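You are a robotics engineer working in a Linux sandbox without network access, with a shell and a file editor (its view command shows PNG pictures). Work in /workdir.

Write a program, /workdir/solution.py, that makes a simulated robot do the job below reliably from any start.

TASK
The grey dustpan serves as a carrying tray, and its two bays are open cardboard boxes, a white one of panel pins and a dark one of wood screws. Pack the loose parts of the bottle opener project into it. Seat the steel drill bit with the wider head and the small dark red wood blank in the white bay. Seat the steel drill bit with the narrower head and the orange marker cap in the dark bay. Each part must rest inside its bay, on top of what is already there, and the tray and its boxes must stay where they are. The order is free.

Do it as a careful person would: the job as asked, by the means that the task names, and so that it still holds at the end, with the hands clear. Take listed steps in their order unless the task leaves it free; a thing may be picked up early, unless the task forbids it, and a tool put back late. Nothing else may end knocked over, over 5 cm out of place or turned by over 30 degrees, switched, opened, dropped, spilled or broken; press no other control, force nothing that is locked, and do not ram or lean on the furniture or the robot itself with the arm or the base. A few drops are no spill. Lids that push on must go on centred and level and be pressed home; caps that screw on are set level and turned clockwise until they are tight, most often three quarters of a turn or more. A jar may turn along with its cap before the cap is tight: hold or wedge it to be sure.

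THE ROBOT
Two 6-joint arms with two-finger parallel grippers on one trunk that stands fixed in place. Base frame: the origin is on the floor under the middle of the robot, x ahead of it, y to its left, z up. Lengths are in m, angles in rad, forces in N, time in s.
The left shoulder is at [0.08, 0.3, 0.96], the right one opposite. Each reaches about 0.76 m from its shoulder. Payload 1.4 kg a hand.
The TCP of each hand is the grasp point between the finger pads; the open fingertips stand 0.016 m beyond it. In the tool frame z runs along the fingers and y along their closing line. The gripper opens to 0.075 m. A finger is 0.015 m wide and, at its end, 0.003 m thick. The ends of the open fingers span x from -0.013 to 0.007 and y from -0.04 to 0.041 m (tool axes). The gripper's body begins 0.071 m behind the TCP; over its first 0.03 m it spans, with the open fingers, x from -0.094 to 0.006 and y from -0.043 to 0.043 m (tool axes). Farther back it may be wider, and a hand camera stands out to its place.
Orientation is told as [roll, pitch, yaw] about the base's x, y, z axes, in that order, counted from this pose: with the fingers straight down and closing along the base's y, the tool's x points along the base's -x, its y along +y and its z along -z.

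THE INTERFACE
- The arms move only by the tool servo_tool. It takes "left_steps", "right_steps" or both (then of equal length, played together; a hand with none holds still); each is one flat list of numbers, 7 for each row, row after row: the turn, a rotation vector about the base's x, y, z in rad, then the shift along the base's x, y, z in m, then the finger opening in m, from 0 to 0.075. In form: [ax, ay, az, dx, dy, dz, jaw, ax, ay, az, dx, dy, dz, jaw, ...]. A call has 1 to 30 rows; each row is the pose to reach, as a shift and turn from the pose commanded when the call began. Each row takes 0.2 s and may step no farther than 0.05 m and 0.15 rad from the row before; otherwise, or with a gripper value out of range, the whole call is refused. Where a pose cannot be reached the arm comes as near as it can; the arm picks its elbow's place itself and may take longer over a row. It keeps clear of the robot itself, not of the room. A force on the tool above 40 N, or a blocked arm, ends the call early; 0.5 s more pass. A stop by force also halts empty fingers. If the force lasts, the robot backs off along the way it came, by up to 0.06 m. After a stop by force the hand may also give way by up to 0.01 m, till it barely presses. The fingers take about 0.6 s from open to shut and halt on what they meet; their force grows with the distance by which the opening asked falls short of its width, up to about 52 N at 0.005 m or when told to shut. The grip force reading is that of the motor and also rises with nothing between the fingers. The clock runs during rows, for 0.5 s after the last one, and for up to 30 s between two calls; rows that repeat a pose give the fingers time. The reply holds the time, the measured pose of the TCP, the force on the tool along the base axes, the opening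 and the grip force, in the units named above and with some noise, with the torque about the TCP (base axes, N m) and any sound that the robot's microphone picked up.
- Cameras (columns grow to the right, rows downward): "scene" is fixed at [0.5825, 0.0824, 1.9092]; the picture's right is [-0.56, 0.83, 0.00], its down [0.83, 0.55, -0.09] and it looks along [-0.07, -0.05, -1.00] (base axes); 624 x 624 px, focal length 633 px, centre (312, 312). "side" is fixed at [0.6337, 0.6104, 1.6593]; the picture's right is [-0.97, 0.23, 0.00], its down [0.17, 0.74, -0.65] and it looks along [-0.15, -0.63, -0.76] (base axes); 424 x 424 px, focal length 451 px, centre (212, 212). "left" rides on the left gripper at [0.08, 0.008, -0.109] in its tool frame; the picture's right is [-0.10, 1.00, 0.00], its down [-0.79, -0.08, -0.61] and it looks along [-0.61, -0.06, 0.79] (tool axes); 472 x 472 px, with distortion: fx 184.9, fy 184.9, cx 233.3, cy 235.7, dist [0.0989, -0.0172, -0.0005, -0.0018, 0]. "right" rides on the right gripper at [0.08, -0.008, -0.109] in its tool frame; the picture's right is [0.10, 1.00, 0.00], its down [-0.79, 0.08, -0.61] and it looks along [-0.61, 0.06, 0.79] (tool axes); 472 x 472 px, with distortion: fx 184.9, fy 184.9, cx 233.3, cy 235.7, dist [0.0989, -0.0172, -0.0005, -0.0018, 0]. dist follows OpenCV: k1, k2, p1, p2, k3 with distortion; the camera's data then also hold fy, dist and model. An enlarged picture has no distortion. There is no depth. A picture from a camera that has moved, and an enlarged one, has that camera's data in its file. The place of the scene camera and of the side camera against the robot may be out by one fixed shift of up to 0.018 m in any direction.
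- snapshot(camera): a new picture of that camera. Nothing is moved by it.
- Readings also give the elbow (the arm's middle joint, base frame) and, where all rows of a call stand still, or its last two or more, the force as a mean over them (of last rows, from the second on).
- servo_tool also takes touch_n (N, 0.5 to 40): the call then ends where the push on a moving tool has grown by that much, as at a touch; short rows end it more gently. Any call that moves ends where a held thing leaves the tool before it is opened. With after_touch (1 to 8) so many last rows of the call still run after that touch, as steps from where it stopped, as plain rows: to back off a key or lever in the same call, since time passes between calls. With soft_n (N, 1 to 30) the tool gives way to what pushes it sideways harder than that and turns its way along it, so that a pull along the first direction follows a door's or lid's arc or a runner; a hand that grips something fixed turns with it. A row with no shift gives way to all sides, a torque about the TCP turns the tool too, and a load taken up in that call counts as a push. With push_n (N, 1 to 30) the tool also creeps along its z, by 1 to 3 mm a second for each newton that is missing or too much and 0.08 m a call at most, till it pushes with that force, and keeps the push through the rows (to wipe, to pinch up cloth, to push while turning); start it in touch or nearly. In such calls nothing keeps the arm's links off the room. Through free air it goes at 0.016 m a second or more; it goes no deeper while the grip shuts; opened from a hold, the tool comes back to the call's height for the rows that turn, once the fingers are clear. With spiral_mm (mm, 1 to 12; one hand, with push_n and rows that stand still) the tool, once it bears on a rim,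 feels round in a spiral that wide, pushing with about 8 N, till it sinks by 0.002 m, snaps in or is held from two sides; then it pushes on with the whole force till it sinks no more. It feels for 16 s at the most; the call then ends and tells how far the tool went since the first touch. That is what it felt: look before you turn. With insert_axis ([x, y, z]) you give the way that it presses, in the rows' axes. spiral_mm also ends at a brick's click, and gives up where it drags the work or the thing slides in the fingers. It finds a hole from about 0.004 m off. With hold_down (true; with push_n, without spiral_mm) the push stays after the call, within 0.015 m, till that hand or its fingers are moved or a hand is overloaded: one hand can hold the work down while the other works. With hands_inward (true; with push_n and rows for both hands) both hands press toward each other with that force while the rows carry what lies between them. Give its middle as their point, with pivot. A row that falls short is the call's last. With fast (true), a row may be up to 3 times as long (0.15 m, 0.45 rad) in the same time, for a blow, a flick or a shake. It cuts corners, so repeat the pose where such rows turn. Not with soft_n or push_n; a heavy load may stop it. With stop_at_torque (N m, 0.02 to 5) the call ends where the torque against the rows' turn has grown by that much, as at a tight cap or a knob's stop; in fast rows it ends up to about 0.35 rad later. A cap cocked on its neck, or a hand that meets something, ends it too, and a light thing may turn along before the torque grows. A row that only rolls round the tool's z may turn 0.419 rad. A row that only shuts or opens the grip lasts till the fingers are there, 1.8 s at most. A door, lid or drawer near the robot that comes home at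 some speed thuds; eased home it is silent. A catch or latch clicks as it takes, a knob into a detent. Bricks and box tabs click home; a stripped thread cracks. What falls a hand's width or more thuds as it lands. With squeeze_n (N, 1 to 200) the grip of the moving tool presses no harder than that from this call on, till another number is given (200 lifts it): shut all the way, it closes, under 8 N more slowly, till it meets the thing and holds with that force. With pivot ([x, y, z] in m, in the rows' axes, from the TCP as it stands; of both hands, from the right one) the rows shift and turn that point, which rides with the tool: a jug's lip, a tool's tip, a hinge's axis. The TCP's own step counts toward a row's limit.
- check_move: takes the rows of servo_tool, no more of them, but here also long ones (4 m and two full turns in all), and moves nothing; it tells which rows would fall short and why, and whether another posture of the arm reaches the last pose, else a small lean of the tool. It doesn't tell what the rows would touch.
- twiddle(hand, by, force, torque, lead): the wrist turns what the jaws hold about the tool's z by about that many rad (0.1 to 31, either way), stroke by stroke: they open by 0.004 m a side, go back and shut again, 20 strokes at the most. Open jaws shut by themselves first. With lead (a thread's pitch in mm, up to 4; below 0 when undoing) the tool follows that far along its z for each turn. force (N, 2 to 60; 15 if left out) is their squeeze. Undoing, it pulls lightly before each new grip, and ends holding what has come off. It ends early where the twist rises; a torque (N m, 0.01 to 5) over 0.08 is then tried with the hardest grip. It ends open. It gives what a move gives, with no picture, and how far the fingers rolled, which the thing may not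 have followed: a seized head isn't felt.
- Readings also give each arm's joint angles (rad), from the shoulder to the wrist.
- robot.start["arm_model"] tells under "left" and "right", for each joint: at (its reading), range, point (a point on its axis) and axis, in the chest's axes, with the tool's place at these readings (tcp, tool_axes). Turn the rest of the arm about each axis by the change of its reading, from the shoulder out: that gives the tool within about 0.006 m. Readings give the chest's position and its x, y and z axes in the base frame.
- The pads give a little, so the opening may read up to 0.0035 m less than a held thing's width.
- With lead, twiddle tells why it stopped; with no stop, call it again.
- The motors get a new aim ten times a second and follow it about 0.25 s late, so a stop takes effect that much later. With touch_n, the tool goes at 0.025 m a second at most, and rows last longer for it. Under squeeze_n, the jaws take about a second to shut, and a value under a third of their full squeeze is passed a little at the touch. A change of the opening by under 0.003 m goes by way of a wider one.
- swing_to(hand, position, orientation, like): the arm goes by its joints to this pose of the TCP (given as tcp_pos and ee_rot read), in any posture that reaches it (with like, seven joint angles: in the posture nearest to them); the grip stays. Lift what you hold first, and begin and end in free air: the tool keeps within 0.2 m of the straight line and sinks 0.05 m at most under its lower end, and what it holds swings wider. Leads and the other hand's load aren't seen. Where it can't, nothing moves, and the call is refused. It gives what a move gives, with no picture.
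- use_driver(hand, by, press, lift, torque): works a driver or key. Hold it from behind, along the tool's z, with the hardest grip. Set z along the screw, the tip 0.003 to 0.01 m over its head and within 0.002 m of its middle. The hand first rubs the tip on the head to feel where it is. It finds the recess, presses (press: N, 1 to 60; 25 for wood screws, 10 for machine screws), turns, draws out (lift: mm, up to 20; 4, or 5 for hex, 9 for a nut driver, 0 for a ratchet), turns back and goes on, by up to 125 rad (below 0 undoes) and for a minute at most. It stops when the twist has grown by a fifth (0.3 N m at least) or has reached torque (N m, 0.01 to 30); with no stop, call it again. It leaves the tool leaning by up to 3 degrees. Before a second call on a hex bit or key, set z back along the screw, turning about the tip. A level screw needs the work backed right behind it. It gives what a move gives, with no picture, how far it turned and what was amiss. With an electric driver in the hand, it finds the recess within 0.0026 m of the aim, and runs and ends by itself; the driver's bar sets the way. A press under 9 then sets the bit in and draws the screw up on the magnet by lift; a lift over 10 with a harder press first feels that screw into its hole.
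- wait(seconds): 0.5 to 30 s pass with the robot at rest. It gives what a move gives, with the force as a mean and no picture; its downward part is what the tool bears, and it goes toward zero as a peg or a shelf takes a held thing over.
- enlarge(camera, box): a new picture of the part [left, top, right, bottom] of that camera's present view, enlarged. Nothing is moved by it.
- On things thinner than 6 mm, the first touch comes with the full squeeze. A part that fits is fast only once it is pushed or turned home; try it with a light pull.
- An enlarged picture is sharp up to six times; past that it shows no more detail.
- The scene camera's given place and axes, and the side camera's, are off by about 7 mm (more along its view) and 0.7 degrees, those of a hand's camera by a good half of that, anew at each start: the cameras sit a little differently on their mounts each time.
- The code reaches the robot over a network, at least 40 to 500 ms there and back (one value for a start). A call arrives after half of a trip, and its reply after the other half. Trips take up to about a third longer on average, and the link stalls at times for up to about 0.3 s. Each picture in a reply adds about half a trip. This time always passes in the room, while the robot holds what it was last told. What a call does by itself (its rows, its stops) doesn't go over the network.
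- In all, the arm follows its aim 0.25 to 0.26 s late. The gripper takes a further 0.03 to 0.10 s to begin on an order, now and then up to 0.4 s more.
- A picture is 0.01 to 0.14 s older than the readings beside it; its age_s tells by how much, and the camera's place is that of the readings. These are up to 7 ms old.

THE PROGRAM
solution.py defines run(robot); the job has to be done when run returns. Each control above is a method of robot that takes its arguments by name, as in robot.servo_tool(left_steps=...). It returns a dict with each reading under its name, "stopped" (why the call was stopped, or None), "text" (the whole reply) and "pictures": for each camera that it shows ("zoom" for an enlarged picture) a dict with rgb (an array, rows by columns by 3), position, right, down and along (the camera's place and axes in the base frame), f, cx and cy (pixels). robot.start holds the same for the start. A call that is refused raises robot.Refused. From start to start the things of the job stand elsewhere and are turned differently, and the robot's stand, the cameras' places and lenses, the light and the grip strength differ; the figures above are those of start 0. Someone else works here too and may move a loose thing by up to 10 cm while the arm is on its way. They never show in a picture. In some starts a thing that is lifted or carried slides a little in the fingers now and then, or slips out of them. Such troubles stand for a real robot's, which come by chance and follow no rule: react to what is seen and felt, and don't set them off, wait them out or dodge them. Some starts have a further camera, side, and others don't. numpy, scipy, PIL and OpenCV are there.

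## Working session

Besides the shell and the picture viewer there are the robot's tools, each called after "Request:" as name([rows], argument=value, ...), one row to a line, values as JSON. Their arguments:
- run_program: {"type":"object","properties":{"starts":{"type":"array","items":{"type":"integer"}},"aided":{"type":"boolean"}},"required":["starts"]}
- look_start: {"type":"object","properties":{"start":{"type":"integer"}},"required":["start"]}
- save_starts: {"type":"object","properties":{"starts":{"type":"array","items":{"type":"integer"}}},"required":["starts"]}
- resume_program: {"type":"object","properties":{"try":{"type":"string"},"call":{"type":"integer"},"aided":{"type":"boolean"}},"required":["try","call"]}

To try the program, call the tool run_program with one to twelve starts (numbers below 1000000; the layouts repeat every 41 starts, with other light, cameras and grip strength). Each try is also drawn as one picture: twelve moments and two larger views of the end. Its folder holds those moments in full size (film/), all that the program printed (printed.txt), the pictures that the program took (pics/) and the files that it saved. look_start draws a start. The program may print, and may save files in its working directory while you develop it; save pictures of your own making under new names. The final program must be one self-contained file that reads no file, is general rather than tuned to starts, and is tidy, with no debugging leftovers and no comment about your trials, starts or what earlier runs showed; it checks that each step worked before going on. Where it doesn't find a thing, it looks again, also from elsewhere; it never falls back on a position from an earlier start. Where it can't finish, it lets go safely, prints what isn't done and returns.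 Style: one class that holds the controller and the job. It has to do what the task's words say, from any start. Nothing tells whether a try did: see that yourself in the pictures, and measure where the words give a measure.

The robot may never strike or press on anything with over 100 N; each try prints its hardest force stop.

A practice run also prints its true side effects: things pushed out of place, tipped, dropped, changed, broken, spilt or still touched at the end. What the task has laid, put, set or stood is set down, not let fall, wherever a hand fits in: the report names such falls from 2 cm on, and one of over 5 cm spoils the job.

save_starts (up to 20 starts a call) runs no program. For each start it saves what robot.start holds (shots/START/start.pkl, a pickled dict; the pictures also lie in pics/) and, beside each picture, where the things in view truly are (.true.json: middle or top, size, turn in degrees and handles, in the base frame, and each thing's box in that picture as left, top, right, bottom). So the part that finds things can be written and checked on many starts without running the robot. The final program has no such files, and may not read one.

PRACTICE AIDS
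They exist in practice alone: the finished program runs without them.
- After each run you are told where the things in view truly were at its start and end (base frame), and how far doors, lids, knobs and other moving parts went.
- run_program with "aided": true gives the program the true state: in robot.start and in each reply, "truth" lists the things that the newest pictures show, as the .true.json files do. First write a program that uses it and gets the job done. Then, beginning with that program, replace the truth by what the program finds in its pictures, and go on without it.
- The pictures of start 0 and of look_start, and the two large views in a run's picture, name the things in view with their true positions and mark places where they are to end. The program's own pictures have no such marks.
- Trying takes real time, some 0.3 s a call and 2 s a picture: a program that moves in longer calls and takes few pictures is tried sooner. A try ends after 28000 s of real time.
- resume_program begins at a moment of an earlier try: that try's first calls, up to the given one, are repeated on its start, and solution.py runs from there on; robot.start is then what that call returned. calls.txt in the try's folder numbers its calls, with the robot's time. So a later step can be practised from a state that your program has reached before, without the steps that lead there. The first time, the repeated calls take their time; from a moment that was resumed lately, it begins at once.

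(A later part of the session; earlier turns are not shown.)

View /workdir/dev/t.png

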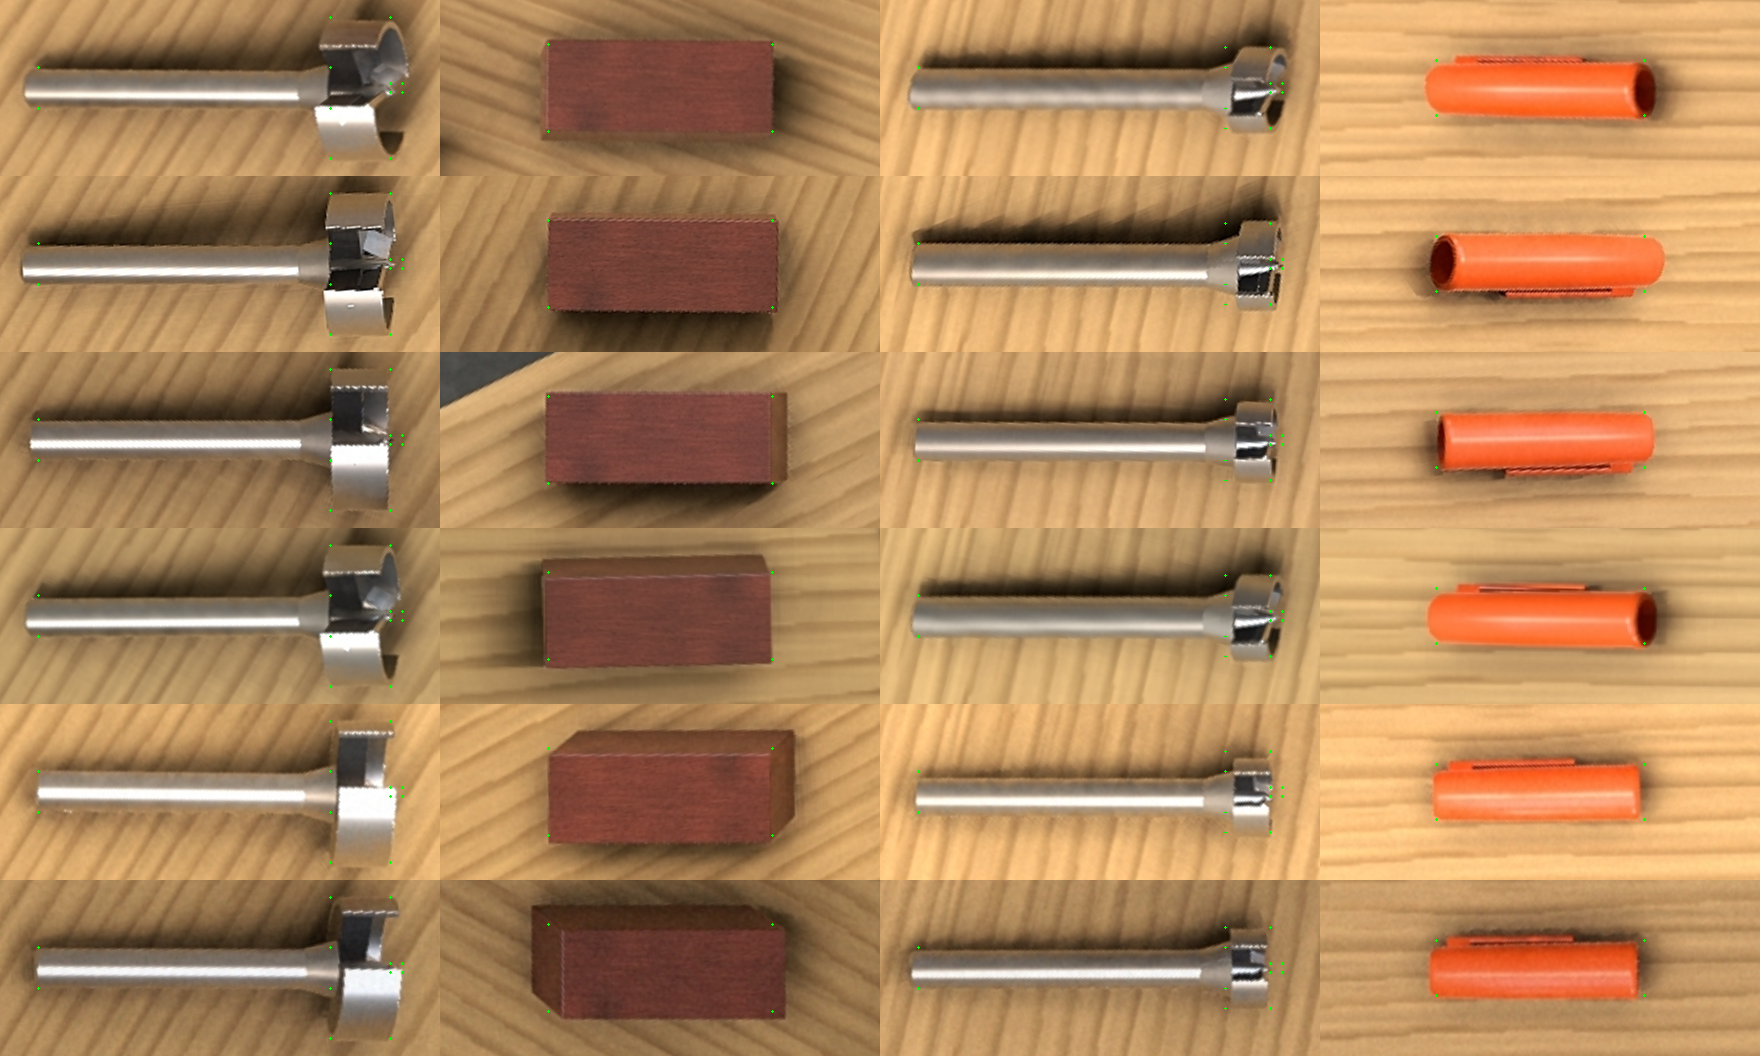

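```bash
cd /workdir && ls -la . dev dev/src runs && cat dev/src/a_head.py
```

```text
.:
total 36
drwxr-xr-x  7 agent agent 4096 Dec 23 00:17 .
drwxr-xr-x 22 root  root  4096 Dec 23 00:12 ..
drwxr-xr-x  3 agent agent 4096 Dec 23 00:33 dev
drwxr-xr-x  2 agent agent 4096 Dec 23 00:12 pics
drwxr-xr-x 17 agent agent 4096 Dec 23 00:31 runs
drwxr-xr-x 22 agent agent 4096 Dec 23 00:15 shots
-rw-r--r--  1 agent agent 4891 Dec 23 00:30 solution.py
drwxr-xr-x  3 agent agent 4096 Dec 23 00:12 start0

dev:
total 62484
drwxr-xr-x 3 agent agent     4096 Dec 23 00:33 .
drwxr-xr-x 7 agent agent     4096 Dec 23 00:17 ..
-rw-r--r-- 1 agent agent      847 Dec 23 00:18 e1.py
-rw-r--r-- 1 agent agent     1031 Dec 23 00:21 e2.py
-rw-r--r-- 1 agent agent     1185 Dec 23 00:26 e3.py
-rw-r--r-- 1 agent agent      635 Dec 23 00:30 e4.py
-rw-r--r-- 1 agent agent     1223 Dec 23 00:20 g1.py
-rw-r--r-- 1 agent agent      989 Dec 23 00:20 g2.py
-rw-r--r-- 1 agent agent      331 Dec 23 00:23 g3.py
-rw-r--r-- 1 agent agent      512 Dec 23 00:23 g4.py
-rw-r--r-- 1 agent agent      893 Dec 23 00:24 g5.py
-rw-r--r-- 1 agent agent     1429 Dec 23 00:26 g6.py
-rw-r--r-- 1 agent agent     1012 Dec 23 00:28 g7.py
-rw-r--r-- 1 agent agent     1327 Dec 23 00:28 g8.py
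-rw-r--r-- 1 agent agent      923 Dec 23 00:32 g9.py
-rw-r--r-- 1 agent agent     4256 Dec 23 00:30 kin.py
-rw-r--r-- 1 agent agent 16183782 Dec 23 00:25 loc2.pkl
-rw-r--r-- 1 agent agent 16178896 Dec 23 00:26 loc3.pkl
-rw-r--r-- 1 agent agent 16190960 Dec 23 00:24 loc4.pkl
-rw-r--r-- 1 agent agent  4416577 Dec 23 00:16 m0.png
-rw-r--r-- 1 agent agent  4490150 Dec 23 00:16 m1.png
-rw-r--r-- 1 agent agent  4227743 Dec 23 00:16 m2.png
-rw-r--r-- 1 agent agent      499 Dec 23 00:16 mont.py
drwxr-xr-x 2 agent agent     4096 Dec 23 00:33 src
-rw-r--r-- 1 agent agent      922 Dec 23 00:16 summ.py
-rw-r--r-- 1 agent agent  2182203 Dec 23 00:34 t.png
-rw-r--r-- 1 agent agent     1959 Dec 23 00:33 t1.py
-rw-r--r-- 1 agent agent      625 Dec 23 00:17 tile.py
-rw-r--r-- 1 agent agent     5413 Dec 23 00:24 vis.py

dev/src:
total 32
drwxr-xr-x 2 agent agent 4096 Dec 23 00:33 .
drwxr-xr-x 3 agent agent 4096 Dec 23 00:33 ..
-rw-r--r-- 1 agent agent 9619 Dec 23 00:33 a_head.py
-rw-r--r-- 1 agent agent 9680 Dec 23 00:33 d_scene.py

runs:
total 68
drwxr-xr-x 17 agent agent 4096 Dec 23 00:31 .
drwxr-xr-x  7 agent agent 4096 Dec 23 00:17 ..
drwxr-xr-x  4 agent agent 4096 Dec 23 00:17 002_start0
drwxr-xr-x  4 agent agent 4096 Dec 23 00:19 003_start4
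drwxr-xr-x  4 agent agent 4096 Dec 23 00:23 004_start2
drwxr-xr-x  4 agent agent 4096 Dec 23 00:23 004_start3
drwxr-xr-x  4 agent agent 4096 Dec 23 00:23 004_start4
drwxr-xr-x  4 agent agent 4096 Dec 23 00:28 005_start2
drwxr-xr-x  4 agent agent 4096 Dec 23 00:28 005_start8
drwxr-xr-x  4 agent agent 4096 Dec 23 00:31 006_start1
drwxr-xr-x  4 agent agent 4096 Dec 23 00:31 006_start11
drwxr-xr-x  4 agent agent 4096 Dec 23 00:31 006_start13
drwxr-xr-x  4 agent agent 4096 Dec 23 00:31 006_start17
drwxr-xr-x  4 agent agent 4096 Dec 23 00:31 006_start6
drwxr-xr-x  4 agent agent 4096 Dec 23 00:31 006_start7
drwxr-xr-x  4 agent agent 4096 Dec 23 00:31 006_start8
drwxr-xr-x  4 agent agent 4096 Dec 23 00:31 006_start9
"""Packs two drill bits, a wood blank and a marker cap into the two boxes in the dustpan.

The scene camera gives a map of the bench: its wood grain, the tray, the bays and the parts.
Each hand finds its true pose on that map by matching the grain in its own camera. Grasp and
release are planned together against a height map, and every step is checked before the next.
Lengths are in m, angles in rad; a pose is a position and a rotation matrix.
"""
from types import SimpleNamespace as Record

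import cv2
import numpy as np
from scipy import ndimage
from scipy.spatial.transform import Rotation

X, Y, Z = np.eye(3)
DOWN = np.diag([-1.0, 1.0, -1.0])
HANDS = {"left": 1, "right": -1}
JAW_OPEN = 0.075
FINGERTIP = 0.016
JOINT_PLAY = np.array([0.003, 0.011, 0.003, 0.004, 0.004, 0.004])

BENCH = 0.900
RIM = BENCH + 0.055
FILL = BENCH + 0.018
TRAY_HALF = np.array([0.105, 0.121])
MAP_ORIGIN = np.array([0.15, -0.80])
MAP_SIZE = np.array([0.90, 1.60])
GRAIN_CELL = 0.0005
CELL = 0.001

# A part lies along its own x, head forward; a piece is (from, to, half width).
PARTS = {
    "wide drill bit": dict(
        bay="white", colour="steel", square=False, balance=0.016, hold=(-0.030, 0.012),
        pieces=[(-0.0455, 0.0275, 0.005), (0.0275, 0.0425, 0.0175), (0.0425, 0.0455, 0.001)]),
    "wood blank": dict(
        bay="white", colour="red", square=True, balance=0.0, hold=(-0.018, 0.018),
        pieces=[(-0.028, 0.028, 0.0108)]),
    "narrow drill bit": dict(
        bay="dark", colour="steel", square=False, balance=0.005, hold=(-0.030, 0.015),
        pieces=[(-0.0455, 0.0315, 0.005), (0.0315, 0.0425, 0.010), (0.0425, 0.0455, 0.001)]),
    "marker cap": dict(
        bay="dark", colour="orange", square=False, balance=0.0, hold=(-0.016, 0.016),
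        pieces=[(-0.026, 0.026, 0.0068)]),
}


def rotation(vector):
    vector = np.asarray(vector, float)
    return Rotation.from_rotvec(vector.reshape(-1, 3)).as_matrix().reshape(*vector.shape, 3)


def about(axis, angle):
    return rotation(np.multiply.outer(angle, axis))


def turn_between(start, end):
    return Rotation.from_matrix(end @ inverse(start)).as_rotvec()


def inverse(rot):
    return np.swapaxes(rot, -1, -2)


def turned(rot, vector):
    return (rot @ np.asarray(vector)[..., None])[..., 0]


def placed(points, pos, rot):
    """Points of a body at one pose, or at each of many."""
    return points @ inverse(rot) + pos[..., None, :]


def length(vector):
    return np.linalg.norm(vector, axis=-1)


def unit(vector):
    return vector / np.maximum(length(vector), 1e-9)[..., None]


def vectors(*parts):
    return np.stack(np.broadcast_arrays(*parts), axis=-1).astype(float)


def polyline(corners, step):
    corners = np.asarray(corners, float)
    return np.vstack([np.linspace(a, b, int(length(b - a) / step) + 1, endpoint=False)
                      for a, b in zip(corners, corners[1:])])


def over(value, limit):
    return np.maximum(value - limit, 0.0)


def ramp(value, low, high):
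    return np.clip((value - low) / (high - low), 0.0, 1.0)


def blur(image, sigma):
    return cv2.GaussianBlur(image.astype(np.float32), (0, 0), sigma)


def disc(radius):
    return cv2.getStructuringElement(cv2.MORPH_ELLIPSE, (2 * int(round(radius)) + 1,) * 2)


def sample(image, pixels):
    """Bilinear values at (column, row) places; zero outside the image."""
    flat = np.clip(pixels, -9, 30000).reshape(-1, 2).astype(np.float32)
    padded = np.pad(flat, ((0, 1024 - len(flat) % 1024), (0, 0))).reshape(-1, 1024, 2)
    values = cv2.remap(np.asarray(image, np.float32), padded, None, cv2.INTER_LINEAR)
    values = values.reshape(-1, *image.shape[2:])[:len(flat)]
    return values.reshape(pixels.shape[:-1] + image.shape[2:])


def search(cost, seeds, spread, size=300, rounds=10):
    """Least of cost, which rates many parameter rows at once, by a shrinking random search."""
    rng = np.random.default_rng(0)
    best = np.atleast_2d(np.asarray(seeds, float))
    costs = cost(best)
    for scale in np.geomspace(1.0, 0.03, rounds):
        a, b, c = best[rng.integers(len(best), size=(3, size))]
        trial = a + rng.normal(size=a.shape) * spread * scale
        trial += (b - c) * rng.choice([0.0, 0.6], (size, 1)) * (scale < 1.0)
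        best, costs = np.vstack([best, trial]), np.r_[costs, cost(trial)]
        keep = np.argsort(costs)[:size // 10]
        best, costs = best[keep], costs[keep]
    return best[0], costs[0]


def view_of(picture):
    axes = np.array([picture["right"], picture["down"], picture["along"]]).T
    return Record(pos=np.array(picture["position"], float),
                  rot=Rotation.from_matrix(axes).as_matrix(),
                  focal=np.array([picture["f"], picture.get("fy", picture["f"])]),
                  centre=np.array([picture["cx"], picture["cy"]]) - 0.5,
                  dist=picture.get("dist"), rgb=np.asarray(picture["rgb"], np.float32))


def project(view, points):
    local = (points - view.pos) @ view.rot
    depth = np.maximum(local[..., 2], 1e-4)
    x, y = np.clip(local[..., 0] / depth, -3, 3), np.clip(local[..., 1] / depth, -3, 3)
    if view.dist is not None:
        k1, k2, p1, p2, k3 = view.dist
        r = np.minimum(x * x + y * y, 3.0)
        gain = 1 + r * (k1 + r * (k2 + r * k3))
        x, y = (x * gain + 2 * p1 * x * y + p2 * (r + 2 * x * x),
                y * gain + p1 * (r + 2 * y * y) + 2 * p2 * x * y)
    return view.centre + view.focal * vectors(x, y)


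def to_level(eye, rays, level=BENCH):
    """Rays from the eye, stretched down to a level."""
    return rays * ((level - eye[2]) / np.minimum(rays[..., 2], -1e-4))[..., None]


def grid(xs, ys, z):
    return vectors(xs[:, None], ys[None, :], z)


def map_grid(cell, z):
    xs, ys = (o + cell * np.arange(round(s / cell)) for o, s in zip(MAP_ORIGIN, MAP_SIZE))
    return grid(xs, ys, z)


def map_pixels(points, cell):
    return ((points[..., :2] - MAP_ORIGIN) / cell)[..., ::-1]


def brightness(rgb):
    return np.log(rgb.mean(axis=-1) + 8)


def colours(rgb):
    """How well each pixel fits each material, 0 to 1, judged against the tint of the wood."""
    level = np.log(blur(rgb, 1.0) + 4)
    red, yellow = level[..., 0] - level[..., 1], level[..., 1] - level[..., 2]
    wooden = (yellow > 0.25) & (red > 0.08) & (red < 0.5)
    known = wooden.mean() > 0.03
    red = red - (np.median(red[wooden]) if known else 0.25)
    yellow = yellow - (np.median(yellow[wooden]) if known else 0.42)
    plain = ramp(red, 0.22, 0.12)
    return {"wood": plain * ramp(red, -0.16, -0.10) * ramp(yellow, -0.20, -0.10),
            "steel": plain * ramp(yellow, -0.04, -0.18),
            "red": (1 - plain) * ramp(yellow, 0.02, -0.08),
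            "orange": ramp(red, 0.20, 0.40) * ramp(yellow, -0.10, 0.02)}


def grain(rgb, mask, cell):
    """The wood's fine pattern within the mask, free of light and shade."""
    mask = mask.astype(np.float32)

    def mean(values, radius):
        return blur(values * mask, radius / cell) / np.maximum(blur(mask, radius / cell), 1e-3)

    level = brightness(rgb)
    detail = (mean(level, 0.0006) - mean(level, 0.003)) * mask
    return detail / np.sqrt(mean(detail ** 2, 0.008) + 0.012 ** 2)


def resting_pose(part, x, y, yaw, floor=BENCH):
    tail, _, thin = part.pieces[0]
    neck, _, thick = max(part.pieces, key=lambda piece: piece[2])
    pitch = (thick - thin) / max(neck - tail, 1e-3)
    return vectors(x, y, floor + thin - tail * pitch), about(Z, yaw) @ about(Y, -pitch)


def surface(part, pieces=None):
    """Points on a part's surface, in its own frame."""
    rings = []
    for start, end, half in pieces or part.pieces:
        angle = np.linspace(0, 2 * np.pi, 16 if half > 0.008 else 8, endpoint=False)
        ring = vectors(0, np.cos(angle), np.sin(angle))
        ring *= half / (np.abs(ring).max(axis=1, keepdims=True) if part.square else 1)
        rings += [ring + X * s for s in np.linspace(start, end, int((end - start) / 0.007) + 2)]
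    return np.vstack(rings)


def outline(part, pos, axis, eye):
    """Silhouette points of a part seen from the eye, with outward normals, for many poses."""
    pos, axis = pos[:, None], axis[:, None]
    sight = unit(pos - eye)
    side = unit(np.cross(axis, sight))
    ahead, top = np.cross(sight, side), np.cross(axis, side)
    top = top * np.sign((top * ahead).sum(axis=-1, keepdims=True))
    points, normals = [], []
    pieces = part.pieces[:2]
    for index, (start, end, half) in enumerate(pieces):
        along = np.arange(start + 0.002, end - 0.001, 0.003)[:, None]
        arc = np.linspace(-1.2, 1.2, int(half / 0.0012) + 4)[:, None]
        for sign, face in ((-1, start), (1, end)):
            points.append(pos + along * axis + sign * half * side)
            normals.append(sign * side + 0 * along)
            if sign < 0 or index == len(pieces) - 1:
                points.append(pos + face * axis
                              + half * (np.sin(arc) * side + sign * np.cos(arc) * top))
                slant = (top * ahead).sum(axis=-1, keepdims=True)
                normals.append(unit(slant * np.sin(arc) * side + sign * np.cos(arc) * ahead))
    return np.concatenate(points, axis=1), np.concatenate(normals, axis=1)


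def finger_section(z):
    """Least and greatest x of a finger, and its thickness, at this z of the tool."""
    return (np.interp(z, [-0.056, -0.050, -0.038, FINGERTIP], [-0.094, -0.090, -0.058, -0.007]),
            np.interp(z, [-0.060, FINGERTIP], [0.009, 0.007]),
            np.interp(z, [-0.060, -0.030, -0.017, -0.010, 0.0, FINGERTIP],
                      [0.028, 0.0148, 0.0095, 0.0072, 0.0055, 0.003]))
```

```bash
cd /workdir && cat dev/src/d_scene.py && cat dev/t1.py
```

```text
    # ------------------------------------------------------------------ the scene

    def snapshot(self, camera):
        return view_of(self.robot.snapshot(camera=camera)["pictures"][camera])

    def enlarge(self, camera, middle, half):
        size = self.robot.start["pictures"][camera]["rgb"].shape[0]
        half = int(min(half, size // 2))
        u, v = (int(value) for value in np.clip(middle, half, size - half))
        reply = self.robot.enlarge(camera=camera, box=[u - half, v - half, u + half, v + half])
        return view_of(reply["pictures"]["zoom"])

    def close_up(self, point, reach, camera="scene"):
        """An enlarged picture from a fixed camera that reaches this far around the point."""
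        whole = view_of(self.robot.start["pictures"][camera])
        half = reach * whole.focal[0] / ((point - whole.pos) @ whole.rot[:, 2])
        return self.enlarge(camera, project(whole, point), half)

    def learn_grain(self, view):
        """Adds the bare wood in a scene picture to the map."""
        ground = map_grid(GRAIN_CELL * 20, BENCH)
        rows, columns = np.nonzero(sample(np.ones(view.rgb.shape[:2]), project(view, ground)))
        if len(rows) == 0:
            return
        window = np.s_[rows.min() * 20:rows.max() * 20 + 20,
                       columns.min() * 20:columns.max() * 20 + 20]
        xs, ys = (o + GRAIN_CELL * np.arange(w.start, w.stop) for o, w in zip(MAP_ORIGIN, window))
        pixels = project(view, grid(xs, ys, BENCH))
        wood = (sample(colours(view.rgb)["wood"], pixels) > 0.5).astype(np.uint8)
        wood = cv2.erode(cv2.medianBlur(wood, 5), disc(6))
        pattern = grain(sample(view.rgb, pixels), wood, GRAIN_CELL)
        layers = np.dstack([pattern, *np.gradient(pattern, GRAIN_CELL), wood])
        wood = cv2.erode(wood, disc(1)) > 0
        self.grain_count[window] += wood
        share = (wood / np.maximum(self.grain_count[window], 1))[..., None]
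        self.grain_map[window] += share * (layers - self.grain_map[window])

    def find_tray(self, view):
        """The dustpan's pose, with x toward its lip, or None."""
        grey = 1 - colours(view.rgb)["wood"]
        ground = map_grid(0.002, BENCH + 0.02)
        mask = (sample(grey, project(view, ground)) > 0.5).astype(np.uint8)
        mask = cv2.morphologyEx(cv2.medianBlur(mask, 7), cv2.MORPH_OPEN, disc(15))
        boxes = [cv2.minAreaRect(contour) for contour in
                 cv2.findContours(mask, cv2.RETR_EXTERNAL, cv2.CHAIN_APPROX_SIMPLE)[0]]
        misfit = [np.abs(np.sort(box[1]) * 0.001 - TRAY_HALF).max() for box in boxes]
        if not boxes or min(misfit) > 0.03:
            return None
        middle, _, angle = boxes[np.argmin(misfit)]
        pos = np.r_[MAP_ORIGIN + 0.002 * np.array(middle[::-1]), BENCH]
        a, b = TRAY_HALF
        yaws = np.radians(np.arange(0, 360, 90) - angle)
        lip = placed(polyline([[a - 0.02, -0.08, 0], [a - 0.02, 0.08, 0]], 0.005),
                     pos, about(Z, yaws))
        yaw = yaws[sample(brightness(view.rgb), project(view, lip)).mean(axis=1).argmin()]
        high = RIM - BENCH
        edges = np.vstack([
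            polyline([[a, b, 0], [-a, b, 0], [-a, -b, 0], [a, -b, 0], [a, b, 0]], 0.005),
            polyline([[a, b, 0], [-0.06, b, high], [-a, b, high], [-a, -b, high],
                      [-0.06, -b, high], [a, -b, 0]], 0.005)])
        outward = 0.003 * np.sign(edges) * (np.abs(edges) > [a - 1e-6, b - 1e-6, 1])

        def cost(trial):
            pose = vectors(trial[:, 0], trial[:, 1], BENCH), about(Z, trial[:, 2])
            inner, outer = (sample(grey, project(view, placed(edges + side * outward, *pose)))
                            for side in (-1, 1))
            return (outer - inner).mean(axis=1)

        (x, y, yaw), fit = search(cost, [*pos[:2], yaw], [0.008, 0.008, 0.06])
        return Record(pos=np.array([x, y, BENCH]), rot=about(Z, yaw)) if fit < -0.25 else None

    def find_bays(self, view):
        """The two boxes' openings, found by the pale cut edge of the card, or None."""
        level = brightness(blur(view.rgb, 0.6))
        step = 0.00025
        offsets = np.arange(-280, 281) * step
        bays = []
        for side in (-1, 1):
            guess = self.tray.pos + self.tray.rot @ [-0.025, side * 0.057, RIM - BENCH]
            fits = []
            for yaw in np.radians(np.arange(-6, 6.1, 0.75)):
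                rot = self.tray.rot @ about(Z, yaw + np.pi / 2)
                flat = sample(level, project(view, guess + grid(offsets, offsets, 0) @ rot.T))
                ends = self.edge_pair(flat[:, np.abs(offsets) < 0.017], offsets, 0.087, 0.104)
                sides = self.edge_pair(flat[np.abs(offsets) < 0.032].T, offsets, 0.053, 0.068)
                middle, half, strength = np.array([ends, sides]).T
                fits.append(Record(pos=guess + rot @ [*middle, 0], rot=rot, half=half,
                                   strength=strength))
            bay = max(fits, key=lambda fit: fit.strength.sum())
            walls = [polyline([[*(bay.half + 0.0025) * a, 0], [*(bay.half + 0.0025) * b, 0]], 0.002)
                     for a, b in (([-0.7, 1], [0.7, 1]), ([-0.7, -1], [0.7, -1]),
                                  ([1, -0.7], [1, 0.7]), ([-1, -0.7], [-1, 0.7]))]
            facing = [unit(wall.mean(axis=0)) @ bay.rot.T @ unit(view.pos - bay.pos)
                      for wall in walls]
            seen = np.vstack([walls[index] for index in np.argsort(facing)[-2:]]) - 0.004 * Z
            bay.shade = sample(level, project(view, placed(seen, bay.pos, bay.rot))).mean()
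            bays.append(bay)
        if min(bay.strength.min() for bay in bays) < 0.15:
            return None
        return dict(zip(("dark", "white"), sorted(bays, key=lambda bay: bay.shade)))

    @staticmethod
    def edge_pair(strip, offsets, least, most):
        """Middle, half distance and strength of two bright lines with shade between them."""
        lines = []
        for inward in (5, -5):
            rise = strip - np.roll(strip, -inward, axis=0)
            ridge = rise + 0.7 * np.minimum(rise, strip - np.roll(strip, inward, axis=0))
            lines.append(ndimage.gaussian_filter1d(np.clip(ridge, 0, 1.5).mean(axis=1), 1.0))
        gap = offsets[None, :] - offsets[:, None]
        score = np.sqrt(np.outer(*lines)) * (gap > least) * (gap < most)
        low, high = offsets[list(np.unravel_index(score.argmax(), score.shape))]
        return (low + high) / 2, (high - low) / 2, score.max()

    def spot_part(self, part, view, likeness):
        """The likeliest places (x, y, yaw) of a part in a picture, the best first."""
        cell = 0.002
        flat = sample(likeness, project(view, map_grid(cell, BENCH + 0.01)))
        around = grid(*[np.arange(-28, 29) * cell] * 2, 0)
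        yaws = np.radians(np.arange(0, 360, 8))
        scores = []
        for yaw in yaws:
            local = around @ about(Z, yaw)
            inside = np.any([(local[..., 0] > start) & (local[..., 0] < end)
                             & (np.abs(local[..., 1]) < half)
                             for start, end, half in part.pieces], axis=0).astype(np.float32)
            ring = cv2.dilate(inside, disc(4)) - cv2.dilate(inside, disc(1))
            scores.append(cv2.filter2D(flat, -1, inside / inside.sum() - ring / ring.sum()))
        score, turn = np.max(scores, axis=0), np.argmax(scores, axis=0)
        peaks = np.argwhere((score == cv2.dilate(score, disc(20))) & (score > 0.3))
        peaks = sorted(map(tuple, peaks), key=lambda peak: -score[peak])[:5]
        return [(*(MAP_ORIGIN + cell * np.array(peak)), yaws[turn[peak]]) for peak in peaks]

    def likeness(self, part, view):
        """How much each pixel looks like the part's material."""
        shares = colours(view.rgb)
        if part.colour != "steel":
            return shares[part.colour]
        level = brightness(blur(view.rgb, view.focal[0] / 600))
        wood = np.median(level[shares["wood"] >= min(0.5, shares["wood"].max())])
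        return shares["steel"] * ramp(level - wood, -1.1, -0.6)

    def outline_fit(self, part, view):
        """A function that rates, 0 to 1, how well the picture shows the part at many poses."""
        layers = np.dstack([colours(view.rgb)[part.colour], np.log(blur(view.rgb, 0.7) + 8)])

        def fit(pos, axis, gap):
            points, normals = outline(part, pos, axis, view.pos)
            step = (sample(layers, project(view, points - gap * normals))
                    - sample(layers, project(view, points + gap * normals)))
            if part.colour != "steel":
                return step[..., 0].mean(axis=1)
            edge = length(step[..., 1:])
            return (0.5 * step[..., 0] + 0.5 * edge / (edge + 0.3)).mean(axis=1)

        return fit

    def fit_resting(self, part, view, guess, floor=BENCH):
        """The place (x, y, yaw) near the guess where the part lies, and how well it fits."""
        fit = self.outline_fit(part, view)
        fine = 0.001 if part.colour == "steel" else 0.004

        def cost(gap):
            def rate(trial):
                pos, rot = resting_pose(part, *trial.T, floor)
                return -(fit(pos, rot[..., 0], gap) + fit(pos, rot[..., 0], gap / 2)) / 2
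            return rate

        results = []
        for flip in (0, np.pi)[:len(part.pieces)]:
            rough, _ = search(cost(0.004), np.add(guess, [0, 0, flip]), [0.006, 0.006, 0.12],
                              rounds=5)
            results.append(search(cost(fine), rough, [0.0015, 0.0015, 0.03], 150, 6))
        place, misfit = min(results, key=lambda result: result[1])
        return place, -misfit

import pickle,sys,time
src=open('dev/src/a_head.py').read()+'class P:\n'+open('dev/src/d_scene.py').read()
exec(src)
np.set_printoptions(suppress=True,linewidth=200)
ims=[]
for s in (1,6,7,8,9,11,13,17):
    D=pickle.load(open(f'runs/006_start{s}/log.pkl','rb'));L=D['log']
    T={t['name']:np.array(t['centre']) for t in D['start']['truth']}
    p=P(); t0=time.time(); v=view_of(L[0]['pic']); p.tray=p.find_tray(v); off=p.tray.pos-T['dustpan']-[.066,0,0]
    B=p.find_bays(view_of(L[1]['pic']))
    print(s,np.round(off[:2]*1e3),np.round(np.degrees(turn_between(np.eye(3),p.tray.rot)[2]),1),*[(k,np.round((b.pos-p.tray.pos)@p.tray.rot*1e3,1)[:2].tolist(),np.round(b.half*2e3,1).tolist(),np.round(b.strength,2).tolist(),round(float(b.shade),2),round(float(np.degrees(turn_between(p.tray.rot,b.rot)[2])),1)) for k,b in B.items()])
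    parts=[Record(name=k,**d) for k,d in PARTS.items()]
    for i,(part,n) in enumerate(zip(parts,['35 mm Forstner bit','red hardwood blank','20 mm Forstner bit','orange marker cap'])):
        sp=p.spot_part(part,v,p.likeness(part,v)); d=[np.hypot(*(np.array(x[:2])-(T[n]+off)[:2])) for x in sp]; k=np.argmin(d)
        z=view_of(L[2+i]['pic']); pl,f=p.fit_resting(part,z,sp[k]); o=p.fit_resting(parts[2-i],z,sp[k])[1] if i%2==0 else 0
        print('   ',part.name[:4],f'{k}/{len(sp)}',np.round((pl[:2]-(T[n]+off)[:2])*1e3,1),np.round(np.degrees(pl[2])%360),'fit %.2f %.2f'%(f,o),end='')
        pos,rot=resting_pose(part,*pl); a=np.arange(-.055,.055,.00025); b=np.arange(-.022,.022,.00025)
        im=np.ascontiguousarray(sample(z.rgb,project(z,pos+grid(a,b,0)@rot.T)).transpose(1,0,2)[...,::-1]).astype('u1')
        for s0,s1,r in part.pieces:
            for u in (s0,s1):
                for w in (-r,r): cv2.circle(im,(int((u+.055)/.00025),int((w+.022)/.00025)),1,(0,255,0),-1)
        ims.append(im)
    print(' %.1fs'%(time.time()-t0))
cv2.imwrite('dev/t.png',np.vstack([np.hstack(ims[i:i+4]) for i in range(0,24,4)]))
```

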